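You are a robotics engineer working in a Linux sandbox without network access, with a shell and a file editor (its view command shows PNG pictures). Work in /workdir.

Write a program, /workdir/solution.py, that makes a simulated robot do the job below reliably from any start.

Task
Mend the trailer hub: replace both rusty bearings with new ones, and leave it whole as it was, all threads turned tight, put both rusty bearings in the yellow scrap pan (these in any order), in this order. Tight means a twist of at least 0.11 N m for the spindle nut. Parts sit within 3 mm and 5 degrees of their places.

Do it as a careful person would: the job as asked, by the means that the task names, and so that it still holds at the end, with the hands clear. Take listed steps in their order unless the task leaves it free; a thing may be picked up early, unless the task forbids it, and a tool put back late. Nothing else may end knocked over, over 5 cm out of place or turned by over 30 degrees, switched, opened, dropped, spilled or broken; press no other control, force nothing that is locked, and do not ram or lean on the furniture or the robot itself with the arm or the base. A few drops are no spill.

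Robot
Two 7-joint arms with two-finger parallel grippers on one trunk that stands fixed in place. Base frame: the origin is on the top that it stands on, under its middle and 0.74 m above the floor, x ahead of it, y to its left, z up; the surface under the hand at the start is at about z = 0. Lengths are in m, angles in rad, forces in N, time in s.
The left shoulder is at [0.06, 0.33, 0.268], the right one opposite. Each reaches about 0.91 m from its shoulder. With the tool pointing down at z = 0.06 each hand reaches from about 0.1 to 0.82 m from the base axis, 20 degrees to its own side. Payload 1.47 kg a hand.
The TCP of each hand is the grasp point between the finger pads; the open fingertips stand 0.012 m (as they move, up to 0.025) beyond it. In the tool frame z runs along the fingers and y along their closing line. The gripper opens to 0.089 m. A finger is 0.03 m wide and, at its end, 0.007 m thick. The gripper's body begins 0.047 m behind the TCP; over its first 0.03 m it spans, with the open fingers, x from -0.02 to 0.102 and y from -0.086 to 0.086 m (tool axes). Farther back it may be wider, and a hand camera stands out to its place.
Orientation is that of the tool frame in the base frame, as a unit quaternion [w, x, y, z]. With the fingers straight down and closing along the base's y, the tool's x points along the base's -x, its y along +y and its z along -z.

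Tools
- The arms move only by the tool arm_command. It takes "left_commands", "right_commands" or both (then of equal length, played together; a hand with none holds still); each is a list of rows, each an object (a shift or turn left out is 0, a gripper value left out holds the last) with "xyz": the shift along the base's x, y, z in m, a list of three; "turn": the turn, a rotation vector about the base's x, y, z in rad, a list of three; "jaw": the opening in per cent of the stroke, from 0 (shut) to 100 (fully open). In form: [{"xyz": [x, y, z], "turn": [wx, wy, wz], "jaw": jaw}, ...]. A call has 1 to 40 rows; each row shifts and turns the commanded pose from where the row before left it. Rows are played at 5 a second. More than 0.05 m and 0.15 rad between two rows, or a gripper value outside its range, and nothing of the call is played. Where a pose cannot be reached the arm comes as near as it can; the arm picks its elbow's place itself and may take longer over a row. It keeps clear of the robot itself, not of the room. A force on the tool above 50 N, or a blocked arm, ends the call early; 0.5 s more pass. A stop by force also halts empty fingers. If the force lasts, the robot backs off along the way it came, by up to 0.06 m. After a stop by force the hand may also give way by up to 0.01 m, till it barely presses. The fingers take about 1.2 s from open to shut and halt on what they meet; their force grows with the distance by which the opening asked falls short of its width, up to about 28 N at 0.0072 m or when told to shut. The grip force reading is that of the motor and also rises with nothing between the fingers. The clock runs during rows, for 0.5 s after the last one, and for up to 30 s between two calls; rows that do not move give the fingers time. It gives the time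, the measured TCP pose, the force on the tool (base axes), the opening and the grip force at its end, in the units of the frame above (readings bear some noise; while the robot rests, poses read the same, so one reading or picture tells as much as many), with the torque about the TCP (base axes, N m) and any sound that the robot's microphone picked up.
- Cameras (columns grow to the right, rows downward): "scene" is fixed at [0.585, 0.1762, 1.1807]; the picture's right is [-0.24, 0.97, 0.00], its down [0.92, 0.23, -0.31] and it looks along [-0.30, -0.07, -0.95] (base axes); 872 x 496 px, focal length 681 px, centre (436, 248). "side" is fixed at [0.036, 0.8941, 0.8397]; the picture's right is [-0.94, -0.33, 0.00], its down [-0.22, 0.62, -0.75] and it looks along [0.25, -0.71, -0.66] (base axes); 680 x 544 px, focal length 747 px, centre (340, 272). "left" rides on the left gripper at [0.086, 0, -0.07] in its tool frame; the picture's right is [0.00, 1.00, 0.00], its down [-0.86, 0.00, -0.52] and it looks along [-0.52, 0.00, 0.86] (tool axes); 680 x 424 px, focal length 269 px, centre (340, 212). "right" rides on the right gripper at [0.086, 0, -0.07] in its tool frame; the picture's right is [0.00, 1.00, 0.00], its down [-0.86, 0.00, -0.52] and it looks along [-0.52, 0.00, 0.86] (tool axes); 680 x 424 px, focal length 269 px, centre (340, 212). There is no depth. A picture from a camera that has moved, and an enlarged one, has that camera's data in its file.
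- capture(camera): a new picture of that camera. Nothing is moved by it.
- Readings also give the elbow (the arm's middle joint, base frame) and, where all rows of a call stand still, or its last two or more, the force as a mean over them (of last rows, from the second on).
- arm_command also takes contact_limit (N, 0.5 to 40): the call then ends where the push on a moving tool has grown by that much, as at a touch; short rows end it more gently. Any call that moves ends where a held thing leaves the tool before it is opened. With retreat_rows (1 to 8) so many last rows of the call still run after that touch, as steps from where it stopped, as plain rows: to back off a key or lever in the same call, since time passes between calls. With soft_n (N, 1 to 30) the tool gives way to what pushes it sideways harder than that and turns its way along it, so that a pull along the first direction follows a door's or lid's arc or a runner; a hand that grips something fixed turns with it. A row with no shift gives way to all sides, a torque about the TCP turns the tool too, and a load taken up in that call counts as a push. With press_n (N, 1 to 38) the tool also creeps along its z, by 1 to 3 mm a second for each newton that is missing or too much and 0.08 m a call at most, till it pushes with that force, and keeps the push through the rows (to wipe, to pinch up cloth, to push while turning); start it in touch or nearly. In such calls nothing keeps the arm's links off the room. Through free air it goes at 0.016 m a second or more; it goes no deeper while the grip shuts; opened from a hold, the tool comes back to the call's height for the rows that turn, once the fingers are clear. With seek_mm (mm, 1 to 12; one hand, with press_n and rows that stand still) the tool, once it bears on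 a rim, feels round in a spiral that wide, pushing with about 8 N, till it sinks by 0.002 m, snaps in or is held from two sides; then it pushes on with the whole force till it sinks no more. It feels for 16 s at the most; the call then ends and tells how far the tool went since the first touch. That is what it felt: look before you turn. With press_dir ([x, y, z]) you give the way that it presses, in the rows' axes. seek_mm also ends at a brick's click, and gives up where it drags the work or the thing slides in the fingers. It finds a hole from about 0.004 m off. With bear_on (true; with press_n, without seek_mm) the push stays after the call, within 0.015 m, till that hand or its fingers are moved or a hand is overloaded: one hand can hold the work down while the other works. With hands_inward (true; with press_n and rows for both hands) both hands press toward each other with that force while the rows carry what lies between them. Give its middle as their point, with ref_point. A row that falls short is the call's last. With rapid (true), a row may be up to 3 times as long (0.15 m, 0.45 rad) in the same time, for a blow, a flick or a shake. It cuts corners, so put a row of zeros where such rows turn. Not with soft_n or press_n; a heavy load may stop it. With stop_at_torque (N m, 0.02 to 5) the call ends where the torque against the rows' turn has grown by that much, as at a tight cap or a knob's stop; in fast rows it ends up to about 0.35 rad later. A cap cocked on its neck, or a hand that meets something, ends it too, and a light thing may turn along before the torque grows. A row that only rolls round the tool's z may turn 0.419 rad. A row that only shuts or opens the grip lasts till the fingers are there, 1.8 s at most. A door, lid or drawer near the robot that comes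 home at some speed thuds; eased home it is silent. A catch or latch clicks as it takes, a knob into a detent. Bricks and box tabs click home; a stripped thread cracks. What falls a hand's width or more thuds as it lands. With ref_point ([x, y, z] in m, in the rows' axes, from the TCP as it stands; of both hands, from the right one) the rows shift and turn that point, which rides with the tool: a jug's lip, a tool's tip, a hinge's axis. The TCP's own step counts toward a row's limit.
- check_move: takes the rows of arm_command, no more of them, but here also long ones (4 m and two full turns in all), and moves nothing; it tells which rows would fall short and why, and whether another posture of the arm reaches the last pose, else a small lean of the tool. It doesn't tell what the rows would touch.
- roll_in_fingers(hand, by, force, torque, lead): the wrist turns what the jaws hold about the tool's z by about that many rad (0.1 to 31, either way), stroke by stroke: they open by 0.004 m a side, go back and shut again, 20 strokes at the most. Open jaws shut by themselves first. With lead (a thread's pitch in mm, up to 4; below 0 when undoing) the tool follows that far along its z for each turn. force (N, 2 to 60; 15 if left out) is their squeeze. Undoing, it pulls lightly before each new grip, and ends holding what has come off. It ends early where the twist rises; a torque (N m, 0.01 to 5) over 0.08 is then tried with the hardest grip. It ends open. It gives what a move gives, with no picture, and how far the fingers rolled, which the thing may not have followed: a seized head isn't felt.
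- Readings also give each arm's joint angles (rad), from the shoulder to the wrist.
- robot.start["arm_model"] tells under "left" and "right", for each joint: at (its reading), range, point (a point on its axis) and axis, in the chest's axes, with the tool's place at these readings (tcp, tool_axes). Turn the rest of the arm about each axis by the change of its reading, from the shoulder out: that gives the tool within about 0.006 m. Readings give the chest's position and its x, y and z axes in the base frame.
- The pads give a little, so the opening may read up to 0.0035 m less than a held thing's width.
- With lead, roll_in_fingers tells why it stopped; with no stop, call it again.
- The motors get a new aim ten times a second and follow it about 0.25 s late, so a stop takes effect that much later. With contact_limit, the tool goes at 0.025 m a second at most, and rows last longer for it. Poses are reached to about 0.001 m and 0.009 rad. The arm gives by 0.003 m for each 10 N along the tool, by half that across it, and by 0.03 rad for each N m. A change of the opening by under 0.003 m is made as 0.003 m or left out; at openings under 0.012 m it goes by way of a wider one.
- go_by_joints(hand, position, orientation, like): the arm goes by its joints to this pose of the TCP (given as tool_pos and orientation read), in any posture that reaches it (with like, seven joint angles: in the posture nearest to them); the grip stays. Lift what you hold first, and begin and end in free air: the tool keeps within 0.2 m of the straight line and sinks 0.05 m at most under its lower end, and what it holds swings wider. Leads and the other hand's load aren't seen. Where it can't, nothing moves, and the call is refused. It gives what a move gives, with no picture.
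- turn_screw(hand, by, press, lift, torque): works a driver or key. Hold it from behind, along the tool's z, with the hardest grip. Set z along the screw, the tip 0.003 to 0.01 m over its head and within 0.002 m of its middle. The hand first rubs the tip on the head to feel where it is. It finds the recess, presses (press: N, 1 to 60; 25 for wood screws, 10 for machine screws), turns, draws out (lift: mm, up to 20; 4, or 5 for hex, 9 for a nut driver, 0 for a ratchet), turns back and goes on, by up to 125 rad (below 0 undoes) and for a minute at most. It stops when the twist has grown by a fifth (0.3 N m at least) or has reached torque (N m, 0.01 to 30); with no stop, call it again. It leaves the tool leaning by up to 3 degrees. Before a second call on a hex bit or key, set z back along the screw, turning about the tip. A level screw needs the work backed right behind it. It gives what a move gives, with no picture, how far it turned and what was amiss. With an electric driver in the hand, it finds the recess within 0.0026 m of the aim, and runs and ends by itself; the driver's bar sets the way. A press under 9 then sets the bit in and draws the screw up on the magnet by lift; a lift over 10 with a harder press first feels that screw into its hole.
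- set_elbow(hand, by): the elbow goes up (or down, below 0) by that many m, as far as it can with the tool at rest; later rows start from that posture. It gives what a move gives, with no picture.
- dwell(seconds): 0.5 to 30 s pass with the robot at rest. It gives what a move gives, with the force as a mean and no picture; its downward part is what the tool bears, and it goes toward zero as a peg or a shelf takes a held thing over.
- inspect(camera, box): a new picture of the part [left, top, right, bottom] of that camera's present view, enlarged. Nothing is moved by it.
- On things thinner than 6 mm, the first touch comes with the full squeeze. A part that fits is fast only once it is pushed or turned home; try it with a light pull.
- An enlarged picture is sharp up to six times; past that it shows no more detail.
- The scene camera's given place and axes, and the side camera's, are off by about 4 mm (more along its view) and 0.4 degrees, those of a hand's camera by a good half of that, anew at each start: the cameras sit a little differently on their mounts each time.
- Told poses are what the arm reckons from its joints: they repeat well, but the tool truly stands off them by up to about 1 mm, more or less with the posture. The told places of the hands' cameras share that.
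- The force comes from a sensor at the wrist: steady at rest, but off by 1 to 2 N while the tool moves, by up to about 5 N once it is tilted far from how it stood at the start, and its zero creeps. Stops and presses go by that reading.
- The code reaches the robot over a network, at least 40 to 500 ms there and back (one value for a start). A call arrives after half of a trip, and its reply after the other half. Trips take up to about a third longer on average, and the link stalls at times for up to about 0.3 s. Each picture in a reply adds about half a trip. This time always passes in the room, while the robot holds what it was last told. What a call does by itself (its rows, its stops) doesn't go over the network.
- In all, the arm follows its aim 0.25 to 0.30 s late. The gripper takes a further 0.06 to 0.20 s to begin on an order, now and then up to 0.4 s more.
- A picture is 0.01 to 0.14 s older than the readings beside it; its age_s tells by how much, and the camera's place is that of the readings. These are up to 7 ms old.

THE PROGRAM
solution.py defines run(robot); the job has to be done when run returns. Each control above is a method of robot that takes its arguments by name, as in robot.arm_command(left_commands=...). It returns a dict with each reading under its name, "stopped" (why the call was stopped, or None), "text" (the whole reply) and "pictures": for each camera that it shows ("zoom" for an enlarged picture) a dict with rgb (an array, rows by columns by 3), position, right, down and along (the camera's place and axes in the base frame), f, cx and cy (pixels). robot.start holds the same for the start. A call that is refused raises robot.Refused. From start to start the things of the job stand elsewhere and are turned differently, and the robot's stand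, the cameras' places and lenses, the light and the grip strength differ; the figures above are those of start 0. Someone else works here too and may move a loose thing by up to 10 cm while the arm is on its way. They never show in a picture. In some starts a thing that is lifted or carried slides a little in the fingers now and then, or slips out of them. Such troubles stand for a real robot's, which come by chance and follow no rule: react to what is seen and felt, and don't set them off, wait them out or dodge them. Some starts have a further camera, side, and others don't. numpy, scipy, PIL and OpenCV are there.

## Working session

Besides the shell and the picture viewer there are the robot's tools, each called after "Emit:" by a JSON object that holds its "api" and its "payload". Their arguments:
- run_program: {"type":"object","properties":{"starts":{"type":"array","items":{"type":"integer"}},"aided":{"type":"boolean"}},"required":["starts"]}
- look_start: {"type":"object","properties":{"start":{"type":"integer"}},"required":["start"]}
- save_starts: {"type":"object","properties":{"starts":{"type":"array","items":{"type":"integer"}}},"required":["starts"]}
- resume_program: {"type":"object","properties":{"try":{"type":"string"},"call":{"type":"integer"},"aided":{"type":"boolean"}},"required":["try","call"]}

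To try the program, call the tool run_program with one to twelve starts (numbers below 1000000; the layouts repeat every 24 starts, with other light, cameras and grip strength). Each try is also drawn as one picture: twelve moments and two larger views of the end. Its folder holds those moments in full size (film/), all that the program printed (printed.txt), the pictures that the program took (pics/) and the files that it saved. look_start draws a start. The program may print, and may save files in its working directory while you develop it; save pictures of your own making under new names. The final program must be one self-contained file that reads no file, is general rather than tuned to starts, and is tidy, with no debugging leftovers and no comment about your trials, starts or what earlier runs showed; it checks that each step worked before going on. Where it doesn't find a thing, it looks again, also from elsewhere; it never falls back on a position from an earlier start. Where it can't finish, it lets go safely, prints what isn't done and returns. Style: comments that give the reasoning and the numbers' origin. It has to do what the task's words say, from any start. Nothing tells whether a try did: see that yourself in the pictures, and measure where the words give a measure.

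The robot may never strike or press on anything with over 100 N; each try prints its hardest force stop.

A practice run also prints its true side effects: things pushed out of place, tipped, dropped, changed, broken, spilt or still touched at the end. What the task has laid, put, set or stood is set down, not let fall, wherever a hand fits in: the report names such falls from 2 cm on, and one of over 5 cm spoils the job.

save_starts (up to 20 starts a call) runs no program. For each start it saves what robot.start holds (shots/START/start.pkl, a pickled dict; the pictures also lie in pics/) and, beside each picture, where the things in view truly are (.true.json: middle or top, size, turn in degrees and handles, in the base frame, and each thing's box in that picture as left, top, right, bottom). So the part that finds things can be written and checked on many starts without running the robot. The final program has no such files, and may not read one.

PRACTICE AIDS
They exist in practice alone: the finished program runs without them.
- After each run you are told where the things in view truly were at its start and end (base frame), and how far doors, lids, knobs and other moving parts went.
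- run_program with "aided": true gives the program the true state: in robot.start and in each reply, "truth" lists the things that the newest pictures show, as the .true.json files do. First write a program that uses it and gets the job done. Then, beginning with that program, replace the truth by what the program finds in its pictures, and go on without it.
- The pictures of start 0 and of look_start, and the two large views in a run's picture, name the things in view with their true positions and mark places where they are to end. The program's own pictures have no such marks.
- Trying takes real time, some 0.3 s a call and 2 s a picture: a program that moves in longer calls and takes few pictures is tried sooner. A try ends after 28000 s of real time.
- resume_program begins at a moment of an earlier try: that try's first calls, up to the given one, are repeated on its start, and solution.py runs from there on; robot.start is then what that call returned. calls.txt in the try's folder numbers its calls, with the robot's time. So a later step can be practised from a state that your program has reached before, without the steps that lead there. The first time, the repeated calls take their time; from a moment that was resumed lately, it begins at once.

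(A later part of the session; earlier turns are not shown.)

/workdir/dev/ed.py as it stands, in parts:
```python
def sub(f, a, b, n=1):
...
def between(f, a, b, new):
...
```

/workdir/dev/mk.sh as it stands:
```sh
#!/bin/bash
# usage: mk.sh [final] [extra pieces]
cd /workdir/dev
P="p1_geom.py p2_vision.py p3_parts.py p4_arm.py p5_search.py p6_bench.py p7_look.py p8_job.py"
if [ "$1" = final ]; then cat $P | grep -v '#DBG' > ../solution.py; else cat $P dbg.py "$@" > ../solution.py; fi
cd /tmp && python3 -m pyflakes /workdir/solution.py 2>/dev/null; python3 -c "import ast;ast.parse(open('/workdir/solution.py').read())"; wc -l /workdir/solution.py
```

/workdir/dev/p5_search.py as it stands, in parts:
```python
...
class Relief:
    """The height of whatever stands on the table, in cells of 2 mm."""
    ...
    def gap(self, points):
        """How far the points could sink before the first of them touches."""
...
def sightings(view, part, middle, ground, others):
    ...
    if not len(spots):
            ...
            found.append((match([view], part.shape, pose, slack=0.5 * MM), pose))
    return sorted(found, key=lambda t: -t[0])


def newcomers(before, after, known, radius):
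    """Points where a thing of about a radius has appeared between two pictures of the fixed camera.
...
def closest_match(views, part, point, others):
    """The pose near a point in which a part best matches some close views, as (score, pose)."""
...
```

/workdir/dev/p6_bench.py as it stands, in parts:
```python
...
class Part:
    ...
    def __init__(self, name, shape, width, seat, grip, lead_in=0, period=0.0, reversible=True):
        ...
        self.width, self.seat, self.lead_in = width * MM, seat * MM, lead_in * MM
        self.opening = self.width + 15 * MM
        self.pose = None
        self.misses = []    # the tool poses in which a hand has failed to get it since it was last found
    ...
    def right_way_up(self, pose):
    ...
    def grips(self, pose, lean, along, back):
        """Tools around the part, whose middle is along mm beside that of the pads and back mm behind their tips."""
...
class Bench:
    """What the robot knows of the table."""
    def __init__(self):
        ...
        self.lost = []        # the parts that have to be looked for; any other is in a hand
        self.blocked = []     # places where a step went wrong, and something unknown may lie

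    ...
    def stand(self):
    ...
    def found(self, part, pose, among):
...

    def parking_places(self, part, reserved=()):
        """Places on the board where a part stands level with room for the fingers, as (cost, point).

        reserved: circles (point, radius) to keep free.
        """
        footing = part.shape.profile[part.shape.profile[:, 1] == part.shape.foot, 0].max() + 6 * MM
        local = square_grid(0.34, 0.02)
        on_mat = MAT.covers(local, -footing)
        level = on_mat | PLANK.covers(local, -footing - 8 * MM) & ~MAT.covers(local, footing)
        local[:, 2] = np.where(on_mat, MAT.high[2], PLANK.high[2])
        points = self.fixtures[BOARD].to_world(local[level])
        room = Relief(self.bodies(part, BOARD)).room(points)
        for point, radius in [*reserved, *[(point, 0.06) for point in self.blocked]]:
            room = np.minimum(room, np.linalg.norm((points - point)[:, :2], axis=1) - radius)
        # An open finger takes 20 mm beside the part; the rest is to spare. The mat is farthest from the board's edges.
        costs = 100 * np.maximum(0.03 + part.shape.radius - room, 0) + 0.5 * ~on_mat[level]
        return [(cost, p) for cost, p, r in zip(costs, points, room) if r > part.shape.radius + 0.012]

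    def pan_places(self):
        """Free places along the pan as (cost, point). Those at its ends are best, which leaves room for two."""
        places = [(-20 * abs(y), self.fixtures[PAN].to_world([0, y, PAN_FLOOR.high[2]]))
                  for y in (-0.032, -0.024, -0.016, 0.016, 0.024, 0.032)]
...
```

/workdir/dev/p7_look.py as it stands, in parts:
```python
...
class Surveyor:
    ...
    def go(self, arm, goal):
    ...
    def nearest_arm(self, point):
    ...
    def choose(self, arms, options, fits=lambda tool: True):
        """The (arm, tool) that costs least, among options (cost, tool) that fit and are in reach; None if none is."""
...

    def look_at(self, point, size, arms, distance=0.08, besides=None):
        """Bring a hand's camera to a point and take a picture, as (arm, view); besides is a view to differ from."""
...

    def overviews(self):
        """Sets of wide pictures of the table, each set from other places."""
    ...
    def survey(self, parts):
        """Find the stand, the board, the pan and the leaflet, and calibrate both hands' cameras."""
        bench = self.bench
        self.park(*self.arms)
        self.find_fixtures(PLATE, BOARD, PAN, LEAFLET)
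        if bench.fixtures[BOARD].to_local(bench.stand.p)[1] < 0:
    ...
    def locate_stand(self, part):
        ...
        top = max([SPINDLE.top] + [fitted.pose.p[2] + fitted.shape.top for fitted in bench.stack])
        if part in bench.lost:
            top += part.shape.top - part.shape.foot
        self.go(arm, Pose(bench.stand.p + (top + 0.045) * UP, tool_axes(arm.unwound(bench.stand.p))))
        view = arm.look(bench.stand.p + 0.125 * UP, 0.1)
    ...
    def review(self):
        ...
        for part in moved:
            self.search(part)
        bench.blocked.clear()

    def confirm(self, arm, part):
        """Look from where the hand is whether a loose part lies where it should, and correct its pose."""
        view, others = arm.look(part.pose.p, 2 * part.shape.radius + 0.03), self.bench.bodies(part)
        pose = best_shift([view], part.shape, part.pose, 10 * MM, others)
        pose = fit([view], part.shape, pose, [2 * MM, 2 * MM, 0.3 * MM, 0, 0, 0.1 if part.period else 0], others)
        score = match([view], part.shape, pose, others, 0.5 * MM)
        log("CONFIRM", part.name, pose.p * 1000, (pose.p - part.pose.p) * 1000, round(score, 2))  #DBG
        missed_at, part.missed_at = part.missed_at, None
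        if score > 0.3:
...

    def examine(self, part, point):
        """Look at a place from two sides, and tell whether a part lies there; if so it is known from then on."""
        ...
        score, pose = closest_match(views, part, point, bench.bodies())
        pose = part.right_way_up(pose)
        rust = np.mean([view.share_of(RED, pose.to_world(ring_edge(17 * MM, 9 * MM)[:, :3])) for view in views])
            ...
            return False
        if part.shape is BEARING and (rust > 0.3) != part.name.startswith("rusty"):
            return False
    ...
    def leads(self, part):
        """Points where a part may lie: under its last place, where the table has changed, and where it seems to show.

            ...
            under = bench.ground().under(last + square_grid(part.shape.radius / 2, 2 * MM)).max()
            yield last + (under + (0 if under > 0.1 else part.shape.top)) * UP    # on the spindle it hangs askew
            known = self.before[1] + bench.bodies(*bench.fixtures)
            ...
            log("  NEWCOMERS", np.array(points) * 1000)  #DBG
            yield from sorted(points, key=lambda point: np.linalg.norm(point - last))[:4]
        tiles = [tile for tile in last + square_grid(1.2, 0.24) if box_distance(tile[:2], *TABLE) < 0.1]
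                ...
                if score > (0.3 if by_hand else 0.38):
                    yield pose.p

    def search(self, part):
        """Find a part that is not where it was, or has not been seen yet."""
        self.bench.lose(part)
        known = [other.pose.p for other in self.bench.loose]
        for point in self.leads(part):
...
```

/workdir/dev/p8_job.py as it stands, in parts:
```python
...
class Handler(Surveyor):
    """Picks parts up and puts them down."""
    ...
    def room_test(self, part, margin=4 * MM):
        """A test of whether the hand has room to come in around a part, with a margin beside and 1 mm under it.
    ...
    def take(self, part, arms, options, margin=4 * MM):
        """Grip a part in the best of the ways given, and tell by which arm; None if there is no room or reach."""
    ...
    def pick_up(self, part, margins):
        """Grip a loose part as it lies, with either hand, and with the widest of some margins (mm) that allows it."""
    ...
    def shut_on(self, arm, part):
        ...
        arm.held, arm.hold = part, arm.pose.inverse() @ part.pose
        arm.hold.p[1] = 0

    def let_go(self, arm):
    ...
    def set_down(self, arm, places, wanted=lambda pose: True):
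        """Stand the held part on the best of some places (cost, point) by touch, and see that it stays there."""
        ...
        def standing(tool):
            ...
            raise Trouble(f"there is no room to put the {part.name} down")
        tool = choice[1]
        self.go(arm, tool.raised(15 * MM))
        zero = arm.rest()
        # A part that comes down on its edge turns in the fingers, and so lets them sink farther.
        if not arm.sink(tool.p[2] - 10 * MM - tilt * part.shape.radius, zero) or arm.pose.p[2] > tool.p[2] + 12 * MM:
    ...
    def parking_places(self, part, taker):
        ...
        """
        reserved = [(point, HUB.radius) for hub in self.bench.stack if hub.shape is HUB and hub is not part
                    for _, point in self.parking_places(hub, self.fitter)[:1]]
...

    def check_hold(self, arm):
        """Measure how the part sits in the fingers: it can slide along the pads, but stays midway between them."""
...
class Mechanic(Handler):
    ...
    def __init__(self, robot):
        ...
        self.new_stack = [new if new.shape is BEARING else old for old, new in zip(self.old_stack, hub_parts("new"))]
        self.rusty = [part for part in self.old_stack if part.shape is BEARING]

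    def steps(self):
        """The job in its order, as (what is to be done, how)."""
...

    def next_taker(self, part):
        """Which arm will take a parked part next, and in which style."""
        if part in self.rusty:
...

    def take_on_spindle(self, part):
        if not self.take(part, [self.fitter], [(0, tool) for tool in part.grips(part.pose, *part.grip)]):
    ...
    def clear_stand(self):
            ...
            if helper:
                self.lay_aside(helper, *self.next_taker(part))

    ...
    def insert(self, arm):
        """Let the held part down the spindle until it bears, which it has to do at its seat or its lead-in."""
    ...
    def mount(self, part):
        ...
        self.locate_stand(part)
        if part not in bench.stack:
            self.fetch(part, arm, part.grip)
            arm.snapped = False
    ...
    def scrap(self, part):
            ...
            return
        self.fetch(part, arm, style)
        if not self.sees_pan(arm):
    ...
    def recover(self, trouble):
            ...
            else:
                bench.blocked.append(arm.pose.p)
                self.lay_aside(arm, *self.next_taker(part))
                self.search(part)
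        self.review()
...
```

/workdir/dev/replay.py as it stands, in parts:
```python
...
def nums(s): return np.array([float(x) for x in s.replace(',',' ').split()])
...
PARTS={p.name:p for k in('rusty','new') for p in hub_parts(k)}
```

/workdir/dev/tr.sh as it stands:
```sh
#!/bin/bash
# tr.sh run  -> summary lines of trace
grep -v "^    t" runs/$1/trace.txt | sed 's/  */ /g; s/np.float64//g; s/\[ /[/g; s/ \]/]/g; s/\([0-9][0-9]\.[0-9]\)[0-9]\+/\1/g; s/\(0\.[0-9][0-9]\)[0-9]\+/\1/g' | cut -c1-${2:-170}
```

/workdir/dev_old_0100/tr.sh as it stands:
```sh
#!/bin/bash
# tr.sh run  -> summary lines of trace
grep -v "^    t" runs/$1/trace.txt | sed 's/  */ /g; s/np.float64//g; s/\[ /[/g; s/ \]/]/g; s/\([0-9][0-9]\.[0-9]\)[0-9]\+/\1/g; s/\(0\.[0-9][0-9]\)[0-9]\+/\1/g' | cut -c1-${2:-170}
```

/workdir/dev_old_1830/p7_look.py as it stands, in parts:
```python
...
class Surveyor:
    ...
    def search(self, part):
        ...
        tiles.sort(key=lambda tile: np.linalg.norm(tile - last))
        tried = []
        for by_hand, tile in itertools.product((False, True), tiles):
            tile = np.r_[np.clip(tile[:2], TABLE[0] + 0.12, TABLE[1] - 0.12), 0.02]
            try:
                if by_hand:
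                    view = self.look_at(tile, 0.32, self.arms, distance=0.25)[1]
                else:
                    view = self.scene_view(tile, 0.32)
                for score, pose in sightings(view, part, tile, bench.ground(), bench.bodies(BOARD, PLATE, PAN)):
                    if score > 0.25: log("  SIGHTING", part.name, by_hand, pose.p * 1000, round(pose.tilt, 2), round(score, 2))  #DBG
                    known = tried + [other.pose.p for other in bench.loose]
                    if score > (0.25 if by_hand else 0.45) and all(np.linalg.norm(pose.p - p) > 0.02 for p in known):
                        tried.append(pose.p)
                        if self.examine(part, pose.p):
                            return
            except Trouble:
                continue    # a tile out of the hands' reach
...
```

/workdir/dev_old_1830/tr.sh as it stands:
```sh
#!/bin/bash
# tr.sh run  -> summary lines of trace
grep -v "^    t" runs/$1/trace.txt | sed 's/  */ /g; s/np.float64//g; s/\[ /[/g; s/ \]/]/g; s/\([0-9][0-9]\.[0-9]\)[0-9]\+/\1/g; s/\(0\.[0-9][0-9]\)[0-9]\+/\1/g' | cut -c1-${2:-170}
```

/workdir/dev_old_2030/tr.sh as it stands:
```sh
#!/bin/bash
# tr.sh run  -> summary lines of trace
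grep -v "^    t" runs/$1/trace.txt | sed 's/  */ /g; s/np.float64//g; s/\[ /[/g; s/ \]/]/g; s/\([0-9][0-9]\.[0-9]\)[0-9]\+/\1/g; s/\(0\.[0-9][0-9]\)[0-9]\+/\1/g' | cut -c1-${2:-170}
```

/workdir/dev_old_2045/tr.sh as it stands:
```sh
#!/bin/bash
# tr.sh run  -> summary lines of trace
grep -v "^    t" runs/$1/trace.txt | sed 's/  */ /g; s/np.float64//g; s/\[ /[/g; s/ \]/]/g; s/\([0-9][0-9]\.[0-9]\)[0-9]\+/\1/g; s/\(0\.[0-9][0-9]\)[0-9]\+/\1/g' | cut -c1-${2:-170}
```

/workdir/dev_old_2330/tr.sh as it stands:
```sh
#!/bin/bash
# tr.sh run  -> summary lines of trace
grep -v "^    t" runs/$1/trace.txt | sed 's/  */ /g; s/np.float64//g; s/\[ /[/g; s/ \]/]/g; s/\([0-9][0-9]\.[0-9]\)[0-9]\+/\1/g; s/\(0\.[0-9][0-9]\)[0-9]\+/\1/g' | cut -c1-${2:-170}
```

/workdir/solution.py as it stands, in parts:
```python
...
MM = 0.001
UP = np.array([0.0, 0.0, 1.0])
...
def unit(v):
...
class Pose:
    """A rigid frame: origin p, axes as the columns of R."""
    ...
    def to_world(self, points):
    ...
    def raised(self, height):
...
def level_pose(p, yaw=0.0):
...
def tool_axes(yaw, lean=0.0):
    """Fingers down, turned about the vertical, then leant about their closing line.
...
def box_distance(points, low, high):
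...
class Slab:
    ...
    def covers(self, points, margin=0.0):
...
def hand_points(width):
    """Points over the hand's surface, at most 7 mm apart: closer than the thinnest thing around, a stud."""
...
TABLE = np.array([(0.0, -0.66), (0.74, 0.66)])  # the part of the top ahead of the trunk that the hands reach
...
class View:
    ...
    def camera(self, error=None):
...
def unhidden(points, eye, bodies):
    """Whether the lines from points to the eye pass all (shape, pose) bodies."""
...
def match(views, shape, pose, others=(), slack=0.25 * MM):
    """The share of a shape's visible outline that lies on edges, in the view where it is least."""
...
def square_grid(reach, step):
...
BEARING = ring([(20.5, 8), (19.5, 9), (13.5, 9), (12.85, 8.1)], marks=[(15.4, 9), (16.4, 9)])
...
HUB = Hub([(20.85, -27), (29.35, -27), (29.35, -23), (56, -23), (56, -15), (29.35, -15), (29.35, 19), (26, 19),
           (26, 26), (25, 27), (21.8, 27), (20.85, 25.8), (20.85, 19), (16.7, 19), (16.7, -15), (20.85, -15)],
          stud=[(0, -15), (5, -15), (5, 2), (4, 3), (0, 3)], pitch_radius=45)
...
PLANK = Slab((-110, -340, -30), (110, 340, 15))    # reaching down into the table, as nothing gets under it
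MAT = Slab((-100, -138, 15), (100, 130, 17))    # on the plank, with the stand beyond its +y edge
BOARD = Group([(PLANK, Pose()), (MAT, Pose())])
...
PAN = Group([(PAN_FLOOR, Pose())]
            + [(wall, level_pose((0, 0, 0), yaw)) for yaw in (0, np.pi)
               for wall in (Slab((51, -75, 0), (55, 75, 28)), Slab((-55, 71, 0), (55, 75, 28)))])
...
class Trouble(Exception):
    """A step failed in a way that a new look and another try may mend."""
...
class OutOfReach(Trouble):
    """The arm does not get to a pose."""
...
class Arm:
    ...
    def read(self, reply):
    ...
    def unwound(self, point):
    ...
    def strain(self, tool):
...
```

View /tmp/m.png

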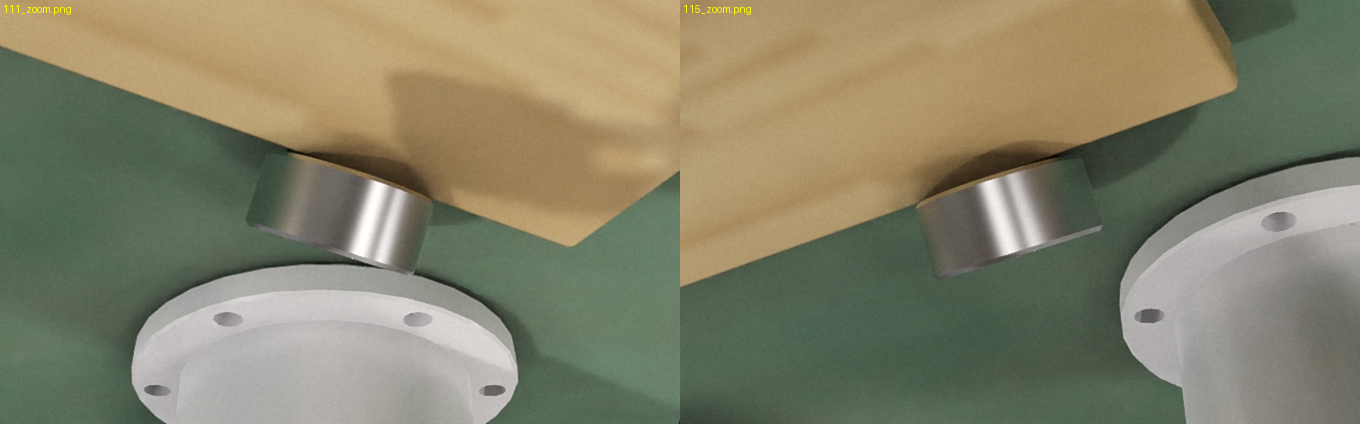

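```bash
cd /workdir; python3 - <<'EOF'
import sys; sys.path.insert(0,'/workdir/dev')
from ed import *
# --- bench
sub('p6_bench.py','''        self.opening = self.width + 15 * MM
''','''        self.opening, self.rusty = self.width + 15 * MM, name.startswith("rusty")
''')
sub('p6_bench.py','''        self.blocked = []     # places where a step went wrong, and something unknown may lie''',
'''        self.shunned = []     # circles (point, radius) in which nothing is to be parked''')
between('p6_bench.py','''    def parking_places(''','''    def pan_places(''','''    def parking_places(self, part, reserved=()):
        """Places where a part stands level with room for the fingers, as (cost, point).

        The mat is best, being farthest from the board's edges; the bare table, well inside its rim, is the last resort.
        reserved: further circles to keep free.
        """
        footing = part.shape.profile[part.shape.profile[:, 1] == part.shape.foot, 0].max() + 6 * MM
        local = square_grid(0.6, 0.02)
        grounds = [MAT.covers(local, -footing), PLANK.covers(local, -footing - 8 * MM) & ~MAT.covers(local, footing),
                   ~PLANK.covers(local, part.shape.radius + 0.03)]
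        local[:, 2] = np.select(grounds, [MAT.high[2], PLANK.high[2], 0])
        points = self.fixtures[BOARD].to_world(local)
        room = Relief(self.bodies(part, BOARD)).room(points)
        for point, radius in [*reserved, *self.shunned]:
            room = np.minimum(room, np.linalg.norm((points - point)[:, :2], axis=1) - radius)
        # An open finger takes 20 mm beside the part; the rest is to spare.
        costs = np.select(grounds, [0, 0.5, 2]) + 100 * np.maximum(0.03 + part.shape.radius - room, 0)
        free = np.any(grounds, axis=0) & (box_distance(points[:, :2], *TABLE) < -0.17)
        return [(costs[i], points[i]) for i in np.flatnonzero(free & (room > part.shape.radius + 0.012))]

''')
# --- search
sub('p5_search.py','''    return sorted(found, key=lambda t: -t[0])


def newcomers''','''    found.sort(key=lambda t: -t[0])
    return [(score, pose) for rank, (score, pose) in enumerate(found)
            if all(np.linalg.norm(pose.p - better.p) > 0.015 for _, better in found[:rank])]


def newcomers''')
between('p7_look.py','''    def look_at(''','''    def overviews(''','''    def look_at(self, point, size, arms, distance=0.08, facing=UP, besides=None):
        """Bring a hand's camera to a point and take a picture, as (arm, view).

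        facing: the axis of what is to be seen. Edge-on a ring shows little but its wall, which mirrors the table.
        besides: a view to differ from.
        """
        relief, cloud, bodies = self.bench.relief(15 * MM), hand_points(Arm.STROKE), self.bench.bodies()
        options = []
        # The camera looks in under the hand, so in a tight spot the hand can stand back by some 50 mm.
        for yaw, lean, back in itertools.product(np.arange(12) * np.pi / 6, (0, 0.4, 0.7, -0.3), (0, 0.05)):
            tool = Pose(point + tool_axes(yaw, lean) @ [back, 0, -distance - back / 2], tool_axes(yaw, lean))
            lift = max(30 * MM - relief.gap(tool.to_world(cloud)), 0)
            eye = tool.raised(lift).to_world(Arm.EYE)
            hidden = not unhidden(point[None] + 12 * MM * UP, eye, bodies)[0]
            edge_on = max(0.5 - abs(unit(eye - point) @ facing), 0)
            if besides is None or unit(eye - point) @ unit(besides.camera().p - point) < np.cos(0.65):
                options.append((20 * lift + 10 * back + 3 * hidden + 6 * edge_on, tool.raised(lift)))
        choice = self.choose(arms, options)
        if choice is None:
            raise OutOfReach("no hand gets a view of a place")
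        self.go(*choice)
        return choice[0], choice[0].look(point, size)

''')
sub('p7_look.py','''        bench.blocked.clear()
''','')
between('p7_look.py','''    def examine(''','''        pose = part.right_way_up(pose)''','''    def examine(self, part, lead):
        """Look from two sides whether a part lies near a pose; if so it is known from then on."""
        bench, point = self.bench, lead.p
        framing = point, 2 * part.shape.radius + 0.06, self.arms, part.shape.radius + 0.06, lead.axis
        views = [self.look_at(*framing)[1]]
        views.append(self.look_at(*framing, besides=views[0])[1])
        score, pose = closest_match(views, part, point, bench.bodies())
''')
sub('p7_look.py','''(rust > 0.3) != part.name.startswith("rusty")''','''(rust > 0.3) != part.rusty''')
sub('p7_look.py','''"""Points where a part may lie:''','''"""Poses in which a part may lie:''')
sub('p7_look.py','''            yield last + (under + (0 if under > 0.1 else part.shape.top)) * UP    # on the spindle it hangs askew''',
'''            yield Pose(last + (under + (0 if under > 0.1 else part.shape.top)) * UP)    # on the spindle it hangs askew''')
sub('p7_look.py','''            yield from sorted(points, key=lambda point: np.linalg.norm(point - last))[:4]''',
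'''            yield from map(Pose, sorted(points, key=lambda point: np.linalg.norm(point - last))[:4])''')
sub('p7_look.py','''                    yield pose.p
''','''                    yield pose
''')
between('p7_look.py','''        known = [other.pose.p for other in self.bench.loose]''',None,'''        tried = []
        for lead in self.leads(part):
            taken = [other.pose for other in self.bench.loose]
            alike = [pose for pose in tried if abs(pose.axis @ lead.axis) > 0.87]
            if all(np.linalg.norm(lead.p - pose.p) > 0.015 for pose in taken + alike):
                with contextlib.suppress(OutOfReach):
                    if self.examine(part, lead):
                        return
                tried.append(lead)
        raise Trouble(f"the {part.name} is not to be found")

    def round_up(self):
        """Find whatever is lost, before something is put on top of it."""
        for part in list(self.bench.lost):
            self.search(part)
''')
# --- job
sub('p8_job.py','''        tool = choice[1]
        self.go(arm, tool.raised(15 * MM))
''','''        tool = choice[1]
        self.bench.shunned.append((standing(tool).p, 0.02))    # if this goes wrong, something unknown may lie there
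        self.go(arm, tool.raised(15 * MM))
''')
sub('p8_job.py','''        else:
            self.search(part)

    def parking_places(self, part, taker):
        """Places on the board as (cost, point), best where the taker reaches them easily.
''','''        else:
            self.search(part)
        self.bench.shunned.pop()

    def next_taker(self, part):
        """Which arm will take a loose part next, and in which style."""
        return (self.nearest_arm(self.bench.fixtures[PAN].p), (0, 0, 6)) if part.rusty else (self.fitter, part.grip)

    def parking_places(self, part):
        """Places as (cost, point), best where the next taker reaches them easily.
''')
between('p8_job.py','''        reserved = [(point, HUB.radius)''','''    def check_hold(''','''        taker = self.next_taker(part)[0]
        reserved = [(point, HUB.radius) for hub in self.bench.stack if hub.shape is HUB and hub is not part
                    for _, point in self.parking_places(hub)[:1]]
        places = [(cost + taker.strain(Pose(point, tool_axes(taker.unwound(point))))
                   + np.linalg.norm(point - self.bench.stand.p), point)
                  for cost, point in self.bench.parking_places(part, reserved)]
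        return sorted(places, key=lambda place: place[0])

    def lay_aside(self, arm):
        """Park the held part where its next taker gets at it."""
        part = arm.held
        (taker, style), has_room = self.next_taker(part), self.room_test(part)
        self.set_down(arm, self.parking_places(part), lambda pose: any(
            taker.strain(tool) < 2 and has_room(tool) for tool in part.grips(pose, *style)))

    def make_room(self, part):
        """Move the nearest part that a hand gets at away from one that no hand gets at."""
        def distance(other):
            return np.linalg.norm((other.pose.p - part.pose.p)[:2]) - other.shape.radius

        for other in sorted(self.bench.loose, key=distance):
            helper = other is not part and distance(other) < 0.09 and self.pick_up(other, (4, 2))
            if helper:
                self.bench.shunned.append((part.pose.p, 0.07))
                return self.lay_aside(helper)
        raise Trouble(f"no hand gets at the {part.name}")

    def fetch(self, part):
        """Get a loose part into its next taker's hand; one that lies askew or out of reach is first parked anew."""
        arm, style = self.next_taker(part)
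        for _ in range(5):
            easy = [(0, tool) for tool in part.grips(part.pose, *style) if arm.strain(tool) < 2.5]
            if part.pose.tilt < 0.01 and self.take(part, [arm], easy):
                return
            helper = self.pick_up(part, (4, 2, 0))
            if helper:
                self.lay_aside(helper)
            else:
                self.make_room(part)
        raise Trouble(f"the {part.name} does not come to lie flat")

''')
between('p8_job.py','''    def next_taker(self, part):
        """Which arm will take a parked''','''    def take_on_spindle(''','')
sub('p8_job.py','''self.lay_aside(helper, *self.next_taker(part))''','self.lay_aside(helper)')
sub('p8_job.py','''        if part in bench.lost:
            self.search(part)
        if part in bench.stack:''','''        self.round_up()
        if part in bench.stack:''')
sub('p8_job.py','''            arm.hold.p[1] = 0
        self.lay_aside(arm, *self.next_taker(part))''','''            arm.hold.p[1] = 0
        self.lay_aside(arm)''')
sub('p8_job.py','''        if part not in bench.stack:
            self.fetch(part, arm, part.grip)''','''        self.round_up()
        if part not in bench.stack:
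            self.fetch(part)''')
sub('p8_job.py','''        bench = self.bench
        arm, style = self.next_taker(part)
''','''        bench, arm = self.bench, self.next_taker(part)[0]
        self.round_up()
''')
sub('p8_job.py','''self.fetch(part, arm, style)''','self.fetch(part)')
sub('p8_job.py','''                bench.blocked.append(arm.pose.p)
                self.lay_aside(arm, *self.next_taker(part))
''','''                self.lay_aside(arm)
''')
sub('p8_job.py','''if part.shape is BEARING]

    def steps''','''if part.rusty]

    def steps''')
EOF
grep -n "blocked" dev/p*.py; dev/mk.sh drop.py
cat > /tmp/t31.py <<'EOF'
import os,time,pickle,glob; os.chdir('/tmp')
exec(open('/workdir/solution.py').read()); exec(open('/workdir/dev/tools.py').read()); exec(open('/workdir/dev/replay.py').read())
class A(Arm):
    def __init__(s,side):
        s.name='left' if side>0 else 'right'; s.side=side; s.foot=np.array([0.06,0.33*side]); s.posts=np.array([s.foot,s.foot*[1,-1],(0,0)])
H=Handler.__new__(Handler); H.bench=b=Bench(); H.arms=[A(1),A(-1)]; H.fitter=H.arms[0]
for l in open('/workdir/runs/037_start88/trace.txt'):
    m=re.match(r'FIXTURE (\w+) \[(.*?)\] (\S+)',l)
    if m: b.fixtures[globals()[m[1]]]=level_pose(nums(m[2]),float(m[3]))
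b.fixtures[BOARD]=level_pose((0.28,0,0),0)
for n,p in (('new inner bearing',(.198,.07,.026)),('new outer bearing',(.293,-.223,.024)),('washer',(.303,.051,.02)),('spindle nut',(.34,-.041,.025)),('dust cap',(.259,-.021,.042)),('rusty outer bearing',(.28,-.101,.026))):
    b.found(PARTS[n],level_pose(p),b.loose)
t=time.time(); P=H.parking_places(PARTS['hub body']); print(len(P),time.time()-t)
for c,p in P[:40:3]: print(round(c,2),p)
t=time.time(); P=H.parking_places(PARTS['spacer']); print(len(P),time.time()-t,P[:2])
EOF
python3 /tmp/t31.py
```

```text
dev/p4_arm.py:94:            if reply["stopped"] and "blocked" in reply["stopped"]:
dev/p4_arm.py:95:                raise Trouble(f"the {self.name} arm is blocked")
2106 /workdir/solution.py
124 0.03755021095275879
2.19 [0.26 0.44 0.  ]
2.21 [0.32 0.44 0.  ]
2.21 [0.28 0.46 0.  ]
2.22 [0.32 0.46 0.  ]
2.23 [0.26 0.48 0.  ]
2.24 [0.38 0.44 0.  ]
2.24 [0.32 0.48 0.  ]
2.25 [0.38 0.46 0.  ]
2.27 [0.38 0.48 0.  ]
2.46 [0.24 0.44 0.  ]
2.96 [ 0.48 -0.08  0.  ]
3.08 [0.2  0.46 0.  ]
3.19 [ 0.5  -0.08  0.  ]
3.45 [0.2  0.44 0.  ]
333 0.0575709342956543 [(np.float64(0.1522793485670332), array([0.26 , 0.1  , 0.017])), (np.float64(0.38293776536340673), array([0.34 , 0.1  , 0.017]))]
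```

Emit:
{"api": "run_program", "payload": {"starts": [88,100,103,104,105,106,107,108,109,110,111,112], "aided": true}}

```text
start 88: the program ran to its end; ended at 2069 s after 1041 calls; force stops 0; side effects: none; picture: runs/039_start88/film.png
truly, at the start (base frame, m): new blue bearing middle [0.199, 0.071, 0.026], turned 155.0 degrees; new blue bearing middle [0.293, -0.223, 0.024], turned -139.0 degrees; hub body middle [0.24, 0.25, 0.1], turned -90.0 degrees; dust cap middle [0.24, 0.25, 0.144], turned -90.0 degrees; yellow scrap pan inside top [0.54, -0.27, 0.004], turned -90.0 degrees; hub leaflet middle [0.559, 0.218, 0.133], turned -95.0 degrees; axle stand middle [0.24, 0.25, 0.085], turned -90.0 degrees; hub board middle [0.28, 0.0, 0.009], turned -90.0 degrees
truly, at the end (base frame, m): new blue bearing middle [0.241, 0.25, 0.076], turned 61.0 degrees; new blue bearing middle [0.241, 0.25, 0.128], turned -96.0 degrees; hub body middle [0.241, 0.25, 0.1], turned -92.0 degrees; thrust washer middle [0.24, 0.25, 0.14], turned -68.0 degrees; spindle nut middle [0.241, 0.25, 0.15], turned -131.0 degrees; dust cap middle [0.241, 0.25, 0.144], turned -36.0 degrees; rusty bearing middle [0.544, -0.292, 0.013], turned -137.0 degrees; rusty bearing middle [0.542, -0.236, 0.013], turned 14.0 degrees; yellow scrap pan inside top [0.54, -0.27, 0.004], turned -90.0 degrees
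Trouble: dropped on purpose.
Trouble: dropped on purpose.
Trouble: dropped on purpose.
Trouble: dropped on purpose.
The hub is mended and both rusty bearings are in the pan.

start 100: the program ran to its end; ended at 2260 s after 1094 calls; force stops 0; side effects: none; picture: runs/039_start100/film.png
truly, at the start (base frame, m): new blue bearing middle [0.324, -0.109, 0.026], turned 103.0 degrees; new blue bearing middle [0.159, -0.278, 0.018], turned 17.0 degrees; hub body middle [0.24, 0.25, 0.1], turned -90.0 degrees; dust cap middle [0.24, 0.25, 0.144], turned -90.0 degrees; yellow scrap pan inside top [0.54, -0.27, 0.004], turned -90.0 degrees; axle stand middle [0.24, 0.25, 0.085], turned -90.0 degrees; hub leaflet middle [0.514, 0.078, 0.133], turned -88.0 degrees; hub board middle [0.28, 0.0, 0.009], turned -90.0 degrees; yellow scrap pan middle [0.54, -0.27, 0.014], turned -90.0 degrees
truly, at the end (base frame, m): new blue bearing middle [0.241, 0.251, 0.076], turned 120.0 degrees; new blue bearing middle [0.241, 0.251, 0.128], turned 32.0 degrees; hub body middle [0.241, 0.252, 0.1], turned -90.0 degrees; thrust washer middle [0.241, 0.251, 0.14], turned -48.0 degrees; spindle nut middle [0.241, 0.251, 0.151], turned 14.0 degrees; dust cap middle [0.241, 0.252, 0.144], turned -74.0 degrees; rusty bearing middle [0.542, -0.294, 0.013], turned -134.0 degrees; rusty bearing middle [0.54, -0.239, 0.013], turned 145.0 degrees; yellow scrap pan inside top [0.54, -0.27, 0.004], turned -90.0 degrees
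Trouble: dropped on purpose.
Trouble: dropped on purpose.
Trouble: dropped on purpose.
Trouble: the washer is not where it was.
Trouble: dropped on purpose.
The hub is mended and both rusty bearings are in the pan.

start 103: the program ran to its end; ended at 2131 s after 1012 calls; force stops 0; side effects: none; picture: runs/039_start103/film.png
truly, at the start (base frame, m): new blue bearing middle [0.336, -0.123, 0.026], turned 90.0 degrees; new blue bearing middle [0.202, -0.168, 0.024], turned 27.0 degrees; hub body middle [0.24, 0.25, 0.1], turned -90.0 degrees; dust cap middle [0.24, 0.25, 0.144], turned -90.0 degrees; yellow scrap pan inside top [0.54, -0.27, 0.004], turned -90.0 degrees; hub leaflet middle [0.517, 0.187, 0.133], turned -86.0 degrees; yellow scrap pan middle [0.54, -0.27, 0.014], turned -90.0 degrees; axle stand middle [0.24, 0.25, 0.085], turned -90.0 degrees; charger switch middle [0.88, 0.102, 0.387], turned to -0.0 degrees (shut 0.0, open 50.0); hub board middle [0.28, 0.0, 0.009], turned -90.0 degrees
truly, at the end (base frame, m): new blue bearing middle [0.242, 0.25, 0.128], turned 135.0 degrees; new blue bearing middle [0.242, 0.25, 0.076], turned 41.0 degrees; hub body middle [0.242, 0.25, 0.1], turned -180.0 degrees; thrust washer middle [0.242, 0.25, 0.14], turned -45.0 degrees; spindle nut middle [0.242, 0.25, 0.151], turned 65.0 degrees; dust cap middle [0.242, 0.25, 0.144], turned -59.0 degrees; rusty bearing middle [0.545, -0.293, 0.013], turned -120.0 degrees; rusty bearing middle [0.539, -0.238, 0.013], turned 150.0 degrees; yellow scrap pan inside top [0.54, -0.27, 0.004], turned -90.0 degrees
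truly, parts that move: charger switch turns from 0 (shut) to 50 (open) degrees: -0 at the start, -0 to -0 on the way, -0 at the end
Trouble: dropped on purpose.
Trouble: the hub body is not where it was.
Trouble: dropped on purpose.
The hub is mended and both rusty bearings are in the pan.

start 104: the program ran to its end; ended at 1642 s after 812 calls; force stops 0; side effects: none; picture: runs/039_start104/film.png
truly, at the start (base frame, m): new blue bearing middle [0.201, -0.05, 0.026], turned -3.0 degrees; new blue bearing middle [0.331, -0.243, 0.024], turned 123.0 degrees; hub body middle [0.24, 0.25, 0.1], turned -90.0 degrees; dust cap middle [0.24, 0.25, 0.144], turned -90.0 degrees; yellow scrap pan inside top [0.54, -0.27, 0.004], turned -90.0 degrees; axle stand middle [0.24, 0.25, 0.085], turned -90.0 degrees; hub leaflet middle [0.539, 0.103, 0.133], turned -91.0 degrees; hub board middle [0.28, 0.0, 0.009], turned -90.0 degrees; yellow scrap pan middle [0.54, -0.27, 0.014], turned -90.0 degrees
truly, at the end (base frame, m): new blue bearing middle [0.239, 0.25, 0.076], turned -80.0 degrees; new blue bearing middle [0.239, 0.251, 0.128], turned 149.0 degrees; hub body middle [0.239, 0.251, 0.1], turned -92.0 degrees; thrust washer middle [0.239, 0.251, 0.14], turned -51.0 degrees; spindle nut middle [0.24, 0.251, 0.15], turned -124.0 degrees; dust cap middle [0.239, 0.251, 0.144], turned -74.0 degrees; rusty bearing middle [0.542, -0.294, 0.013], turned -120.0 degrees; rusty bearing middle [0.541, -0.245, 0.013], turned -75.0 degrees; yellow scrap pan inside top [0.54, -0.27, 0.004], turned -90.0 degrees
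The hub is mended and both rusty bearings are in the pan.

start 105: the program ran to its end; ended at 1991 s after 1050 calls; force stops 0; side effects: none; picture: runs/039_start105/film.png
truly, at the start (base frame, m): new blue bearing middle [0.207, 0.043, 0.026], turned 165.0 degrees; new blue bearing middle [0.223, -0.068, 0.026], turned 66.0 degrees; hub body middle [0.24, 0.3, 0.1], turned -90.0 degrees; dust cap middle [0.24, 0.3, 0.144], turned -90.0 degrees; yellow scrap pan inside top [0.54, -0.22, 0.004], turned -90.0 degrees; hub board middle [0.28, 0.05, 0.009], turned -90.0 degrees; hub leaflet middle [0.514, 0.261, 0.133], turned -89.0 degrees; axle stand middle [0.24, 0.3, 0.085], turned -90.0 degrees
truly, at the end (base frame, m): new blue bearing middle [0.24, 0.299, 0.076], turned -98.0 degrees; new blue bearing middle [0.239, 0.299, 0.128], turned 159.0 degrees; hub body middle [0.24, 0.299, 0.1], turned -90.0 degrees; thrust washer middle [0.24, 0.3, 0.14], turned 41.0 degrees; spindle nut middle [0.24, 0.299, 0.15], turned -44.0 degrees; dust cap middle [0.24, 0.299, 0.144], turned -75.0 degrees; rusty bearing middle [0.54, -0.244, 0.013], turned 50.0 degrees; rusty bearing middle [0.541, -0.188, 0.013], turned -105.0 degrees; yellow scrap pan inside top [0.54, -0.22, 0.004], turned -90.0 degrees
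Trouble: dropped on purpose.
Trouble: dropped on purpose.
Trouble: the washer does not go down to its seat.
Trouble: the spindle nut left the fingers.
Trouble: the rusty inner bearing left the fingers.
Trouble: dropped on purpose.
The hub is mended and both rusty bearings are in the pan.

start 106: the program ran to its end; ended at 1968 s after 1076 calls; force stops 0; side effects: none; picture: runs/039_start106/film.png
truly, at the start (base frame, m): new blue bearing middle [0.305, -0.317, 0.024], turned 161.0 degrees; new blue bearing middle [0.333, -0.143, 0.026], turned 137.0 degrees; hub body middle [0.24, 0.25, 0.1], turned -90.0 degrees; dust cap middle [0.24, 0.25, 0.144], turned -90.0 degrees; yellow scrap pan inside top [0.54, -0.27, 0.004], turned -90.0 degrees; hub leaflet middle [0.513, 0.175, 0.133], turned -90.0 degrees; axle stand middle [0.24, 0.25, 0.085], turned -90.0 degrees; hub board middle [0.28, 0.0, 0.009], turned -90.0 degrees; yellow scrap pan middle [0.54, -0.27, 0.014], turned -90.0 degrees
truly, at the end (base frame, m): new blue bearing middle [0.241, 0.25, 0.128], turned -159.0 degrees; new blue bearing middle [0.241, 0.25, 0.076], turned 152.0 degrees; hub body middle [0.241, 0.251, 0.1], turned -92.0 degrees; thrust washer middle [0.241, 0.25, 0.14], turned -52.0 degrees; spindle nut middle [0.241, 0.25, 0.15], turned -75.0 degrees; dust cap middle [0.241, 0.251, 0.144], turned -59.0 degrees; rusty bearing middle [0.54, -0.292, 0.013], turned -105.0 degrees; rusty bearing middle [0.541, -0.236, 0.013], turned -75.0 degrees; yellow scrap pan inside top [0.54, -0.27, 0.004], turned -90.0 degrees
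Trouble: dropped on purpose.
Trouble: dropped on purpose.
Trouble: dropped on purpose.
The hub is mended and both rusty bearings are in the pan.

start 107: the program ran to its end; ended at 1999 s after 1002 calls; force stops 0; side effects: none; picture: runs/039_start107/film.png
truly, at the start (base frame, m): new blue bearing middle [0.254, -0.128, 0.026], turned -29.0 degrees; new blue bearing middle [0.16, -0.234, 0.019], turned 76.0 degrees; hub body middle [0.24, 0.25, 0.1], turned -90.0 degrees; dust cap middle [0.24, 0.25, 0.144], turned -90.0 degrees; yellow scrap pan inside top [0.54, -0.27, 0.004], turned -90.0 degrees; axle stand middle [0.24, 0.25, 0.085], turned -90.0 degrees; hub leaflet middle [0.559, 0.22, 0.133], turned -97.0 degrees; hub board middle [0.28, 0.0, 0.009], turned -90.0 degrees
truly, at the end (base frame, m): new blue bearing middle [0.24, 0.25, 0.128], turned 108.0 degrees; hub body middle [0.239, 0.251, 0.1], turned -1.0 degrees; thrust washer middle [0.24, 0.25, 0.14], turned -46.0 degrees; spindle nut middle [0.24, 0.25, 0.151], turned -49.0 degrees; dust cap middle [0.239, 0.251, 0.144], turned -71.0 degrees; rusty bearing middle [0.544, -0.293, 0.013], turned -60.0 degrees; rusty bearing middle [0.543, -0.237, 0.013], turned -91.0 degrees; yellow scrap pan inside top [0.54, -0.27, 0.004], turned -90.0 degrees
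Trouble: the rusty outer bearing left the fingers.
Trouble: dropped on purpose.
Trouble: dropped on purpose.
Trouble: dropped on purpose.
The hub is mended and both rusty bearings are in the pan.

start 108: the program ran to its end; ended at 1552 s after 840 calls; force stops 0; side effects: none; picture: runs/039_start108/film.png
truly, at the start (base frame, m): new blue bearing middle [0.218, 0.105, 0.026], turned 163.0 degrees; new blue bearing middle [0.293, -0.225, 0.024], turned -112.0 degrees; hub body middle [0.24, 0.25, 0.1], turned -90.0 degrees; dust cap middle [0.24, 0.25, 0.144], turned -90.0 degrees; yellow scrap pan inside top [0.54, -0.27, 0.004], turned -90.0 degrees; axle stand middle [0.24, 0.25, 0.085], turned -90.0 degrees; hub leaflet middle [0.517, 0.112, 0.133], turned -89.0 degrees; hub board middle [0.28, 0.0, 0.009], turned -90.0 degrees
truly, at the end (base frame, m): new blue bearing middle [0.241, 0.249, 0.076], turned 58.0 degrees; new blue bearing middle [0.241, 0.25, 0.128], turned -82.0 degrees; hub body middle [0.242, 0.249, 0.1], turned -90.0 degrees; thrust washer middle [0.241, 0.25, 0.14], turned -45.0 degrees; spindle nut middle [0.241, 0.249, 0.151], turned 8.0 degrees; dust cap middle [0.242, 0.249, 0.144], turned -45.0 degrees; rusty bearing middle [0.541, -0.293, 0.013], turned -165.0 degrees; rusty bearing middle [0.542, -0.245, 0.013], turned -149.0 degrees; yellow scrap pan inside top [0.54, -0.27, 0.004], turned -90.0 degrees
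Trouble: dropped on purpose.
Trouble: dropped on purpose.
The hub is mended and both rusty bearings are in the pan.

start 109: the program ran to its end; ended at 2108 s after 1035 calls; force stops 0; side effects: none; picture: runs/039_start109/film.png
truly, at the start (base frame, m): new blue bearing middle [0.239, -0.261, 0.024], turned -80.0 degrees; new blue bearing middle [0.218, -0.335, 0.024], turned -42.0 degrees; hub body middle [0.24, 0.25, 0.1], turned -90.0 degrees; dust cap middle [0.24, 0.25, 0.144], turned -90.0 degrees; yellow scrap pan inside top [0.54, -0.27, 0.004], turned -90.0 degrees; axle stand middle [0.24, 0.25, 0.085], turned -90.0 degrees; hub leaflet middle [0.573, 0.257, 0.133], turned -89.0 degrees; hub board middle [0.28, 0.0, 0.009], turned -90.0 degrees; yellow scrap pan middle [0.54, -0.27, 0.014], turned -90.0 degrees
truly, at the end (base frame, m): new blue bearing middle [0.24, 0.251, 0.128], turned 0.0 degrees; new blue bearing middle [0.24, 0.251, 0.076], turned -30.0 degrees; hub body middle [0.24, 0.25, 0.1], turned -90.0 degrees; thrust washer middle [0.24, 0.251, 0.14], turned -60.0 degrees; spindle nut middle [0.24, 0.251, 0.151], turned -47.0 degrees; dust cap middle [0.24, 0.25, 0.144], turned -59.0 degrees; rusty bearing middle [0.541, -0.295, 0.013], turned -120.0 degrees; rusty bearing middle [0.541, -0.238, 0.013], turned -75.0 degrees; yellow scrap pan inside top [0.54, -0.27, 0.004], turned -90.0 degrees
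Trouble: dropped on purpose.
Trouble: dropped on purpose.
Trouble: dropped on purpose.
Trouble: dropped on purpose.
The hub is mended and both rusty bearings are in the pan.

start 110: the program ran to its end; ended at 1678 s after 939 calls; force stops 0; side effects: none; picture: runs/039_start110/film.png
truly, at the start (base frame, m): new blue bearing middle [0.207, -0.091, 0.026], turned 68.0 degrees; new blue bearing middle [0.311, -0.164, 0.024], turned -166.0 degrees; hub body middle [0.24, 0.25, 0.1], turned -90.0 degrees; dust cap middle [0.24, 0.25, 0.144], turned -90.0 degrees; yellow scrap pan inside top [0.54, -0.27, 0.004], turned -90.0 degrees; hub leaflet middle [0.528, 0.26, 0.133], turned -82.0 degrees; axle stand middle [0.24, 0.25, 0.085], turned -90.0 degrees; hub board middle [0.28, 0.0, 0.009], turned -90.0 degrees
truly, at the end (base frame, m): new blue bearing middle [0.238, 0.25, 0.076], turned -7.0 degrees; new blue bearing middle [0.239, 0.25, 0.128], turned -175.0 degrees; hub body middle [0.238, 0.251, 0.1], turned -91.0 degrees; thrust washer middle [0.238, 0.25, 0.14], turned -62.0 degrees; spindle nut middle [0.238, 0.25, 0.15], turned -66.0 degrees; dust cap middle [0.238, 0.251, 0.144], turned -74.0 degrees; rusty bearing middle [0.546, -0.294, 0.013], turned -165.0 degrees; rusty bearing middle [0.541, -0.238, 0.013], turned -75.0 degrees; yellow scrap pan inside top [0.54, -0.27, 0.004], turned -90.0 degrees
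Trouble: dropped on purpose.
Trouble: dropped on purpose.
The hub is mended and both rusty bearings are in the pan.

start 111: the program ran to its end; ended at 2067 s after 1120 calls; force stops 0; side effects: none; picture: runs/039_start111/film.png
truly, at the start (base frame, m): new blue bearing middle [0.197, 0.039, 0.026], turned -9.0 degrees; new blue bearing middle [0.159, -0.259, 0.018], turned 101.0 degrees; hub body middle [0.24, 0.25, 0.1], turned -90.0 degrees; dust cap middle [0.24, 0.25, 0.144], turned -90.0 degrees; yellow scrap pan inside top [0.54, -0.27, 0.004], turned -90.0 degrees; hub leaflet middle [0.511, 0.21, 0.133], turned -91.0 degrees; axle stand middle [0.24, 0.25, 0.085], turned -90.0 degrees; hub board middle [0.28, 0.0, 0.009], turned -90.0 degrees
truly, at the end (base frame, m): new blue bearing middle [0.239, 0.251, 0.076], turned 58.0 degrees; new blue bearing middle [0.239, 0.251, 0.128], turned 103.0 degrees; hub body middle [0.239, 0.251, 0.1], turned -92.0 degrees; thrust washer middle [0.24, 0.252, 0.14], turned -92.0 degrees; spindle nut middle [0.239, 0.251, 0.15], turned -63.0 degrees; dust cap middle [0.239, 0.251, 0.144], turned -56.0 degrees; rusty bearing middle [0.544, -0.295, 0.013], turned -120.0 degrees; rusty bearing middle [0.541, -0.238, 0.013], turned 165.0 degrees; yellow scrap pan inside top [0.54, -0.27, 0.004], turned -90.0 degrees
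Trouble: dropped on purpose.
Trouble: dropped on purpose.
Trouble: dropped on purpose.
Trouble: dropped on purpose.
The hub is mended and both rusty bearings are in the pan.

start 112: the program ran to its end; ended at 1534 s after 677 calls; force stops 0; side effects: none; picture: runs/039_start112/film.png
truly, at the start (base frame, m): new blue bearing middle [0.199, 0.071, 0.026], turned 155.0 degrees; new blue bearing middle [0.293, -0.223, 0.024], turned -139.0 degrees; hub body middle [0.24, 0.25, 0.1], turned -90.0 degrees; dust cap middle [0.24, 0.25, 0.144], turned -90.0 degrees; yellow scrap pan inside top [0.54, -0.27, 0.004], turned -90.0 degrees; hub leaflet middle [0.559, 0.217, 0.133], turned -95.0 degrees; axle stand middle [0.24, 0.25, 0.085], turned -90.0 degrees; hub board middle [0.28, 0.0, 0.009], turned -90.0 degrees
truly, at the end (base frame, m): new blue bearing middle [0.24, 0.25, 0.076], turned -100.0 degrees; new blue bearing middle [0.239, 0.25, 0.128], turned -94.0 degrees; brass spacer middle [0.239, 0.25, 0.102], turned -105.0 degrees; hub body middle [0.239, 0.251, 0.1], turned -90.0 degrees; thrust washer middle [0.255, 0.152, 0.018], turned -125.0 degrees; spindle nut middle [0.341, -0.043, 0.025], turned 80.0 degrees; dust cap middle [0.261, -0.024, 0.042], turned -90.0 degrees; rusty bearing middle [0.219, -0.184, 0.024], turned -119.0 degrees; rusty bearing middle [0.22, -0.086, 0.026], turned -150.0 degrees; yellow scrap pan inside top [0.54, -0.27, 0.004], turned -90.0 degrees
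Trouble: dropped on purpose.
Trouble: dropped on purpose.
Trouble: no hand gets at the washer.
Trouble: no hand gets at the washer.
Trouble: no hand gets at the washer.
Trouble: no hand gets at the washer.
Trouble: no hand gets at the washer.
Trouble: no hand gets at the washer.
Trouble: no hand gets at the washer.
Giving up: no hand gets at the washer.
Not done: fitting the washer; fitting the spindle nut; fitting the dust cap; putting the rusty inner bearing in the pan; putting the rusty outer bearing in the pan; a last look at the pan, with the hands drawn back
```

```bash
cd /workdir; dev/tr.sh 039_start112 190 | grep -v -e SIGHT -e REVIEW | grep -e FIXTURE -e CALIB -e washer -e TROUBLE -e check | tail -28 | head -22;  dev/tr.sh 039_start112 190 | grep -e FIXTURE; dev/tr.sh 039_start105 190 | grep -B8 -A6 'not go down'
```

```text
STEP taking the washer off
STAND [237.9 251.9] 0.53 [('washer', (140.0), -0.01, 0.84)]
ON SPINDLE? washer 0.89 0.1 140.0
CONFIRM washer [279.4 -103.5 19.8] [0.39 -0.14 -0.19] 0.91
 TRUTH thrust washer (0.28, -0.10, 0.02) -90.0 0
TROUBLE dropped on purpose
STEP fitting the washer
 ABSENT washer 0.41 0.49
CONFIRM washer [279.7 -103.6 19.8] [0.25 -0.16 0.08] 0.86
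DROP washer [241.9 217.0 178.8]
TROUBLE dropped on purpose
 TRUTH thrust washer (0.25, 0.15, 0.01) -125.0 180
ON SPINDLE? washer 0.43 0.41 140.0
EXAMINED washer [241.9 217.0 126.7] [235.0 247.4 130.5] tilt 0.80 score 0.23 rust 0.0
EXAMINED washer [243.3 152.4 25.] [253.8 152.7 17.2] tilt 0.00 score 0.8 rust 0.0
TROUBLE no hand gets at the washer
 ABSENT washer 0.44 0.43
TROUBLE no hand gets at the washer
 ABSENT washer 0.46 0.5
TROUBLE no hand gets at the washer
 ABSENT washer 0.45 0.47
TROUBLE no hand gets at the washer
FIXTURE PLATE [0.24 0.25 0.] -0.00
FIXTURE BOARD [0.28 -0.00 0.] -0.00
FIXTURE PAN [0.53 -0.26 0.] -0.00
FIXTURE LEAFLET [0.52 0.22 -0.] -0.09
 CHOSE left [0.21 -0.03 0.04] yaw 2.11 tilt 0.0 cost 0.0
CONFIRM washer [219.2 -31.9 19.7] [0.16 -0.18 -0.14] 0.89
 CHOSE left [0.23 0.29 0.19] yaw 2.89 tilt 0.0 cost 1.15
HOLD washer [-0.56 0.19 0.48] 0.74 tilt -0.0 at [238.9 299.3 171.9]
 TRUTH thrust washer (0.24, 0.29, 0.17) 13.0 0
 TRUTH dust cap (0.34, 0.02, 0.04) -91.0 0
 TRUTH rusty bearing (0.27, 0.02, 0.02) 106.0 180
SANK washer True 8.2
TROUBLE the washer does not go down to its seat
 TRUTH thrust washer (0.24, 0.3, 0.16) 13.0 9
 TRUTH rusty bearing (0.27, 0.02, 0.02) 106.0 180
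 CHOSE left [0.34 0.14 0.04] yaw 2.89 tilt 0.0 cost 0.63
CONFIRM washer [340.5 147.4 19.7] [0.59 -0.13 -0.21] 0.83
 CHOSE left [0.34 0.14 0.09] yaw 2.62 tilt 0.0 cost 0.0
 CHOSE left [0.34 0.14 0.09] yaw 1.05 tilt 0.0 cost 0.23
```

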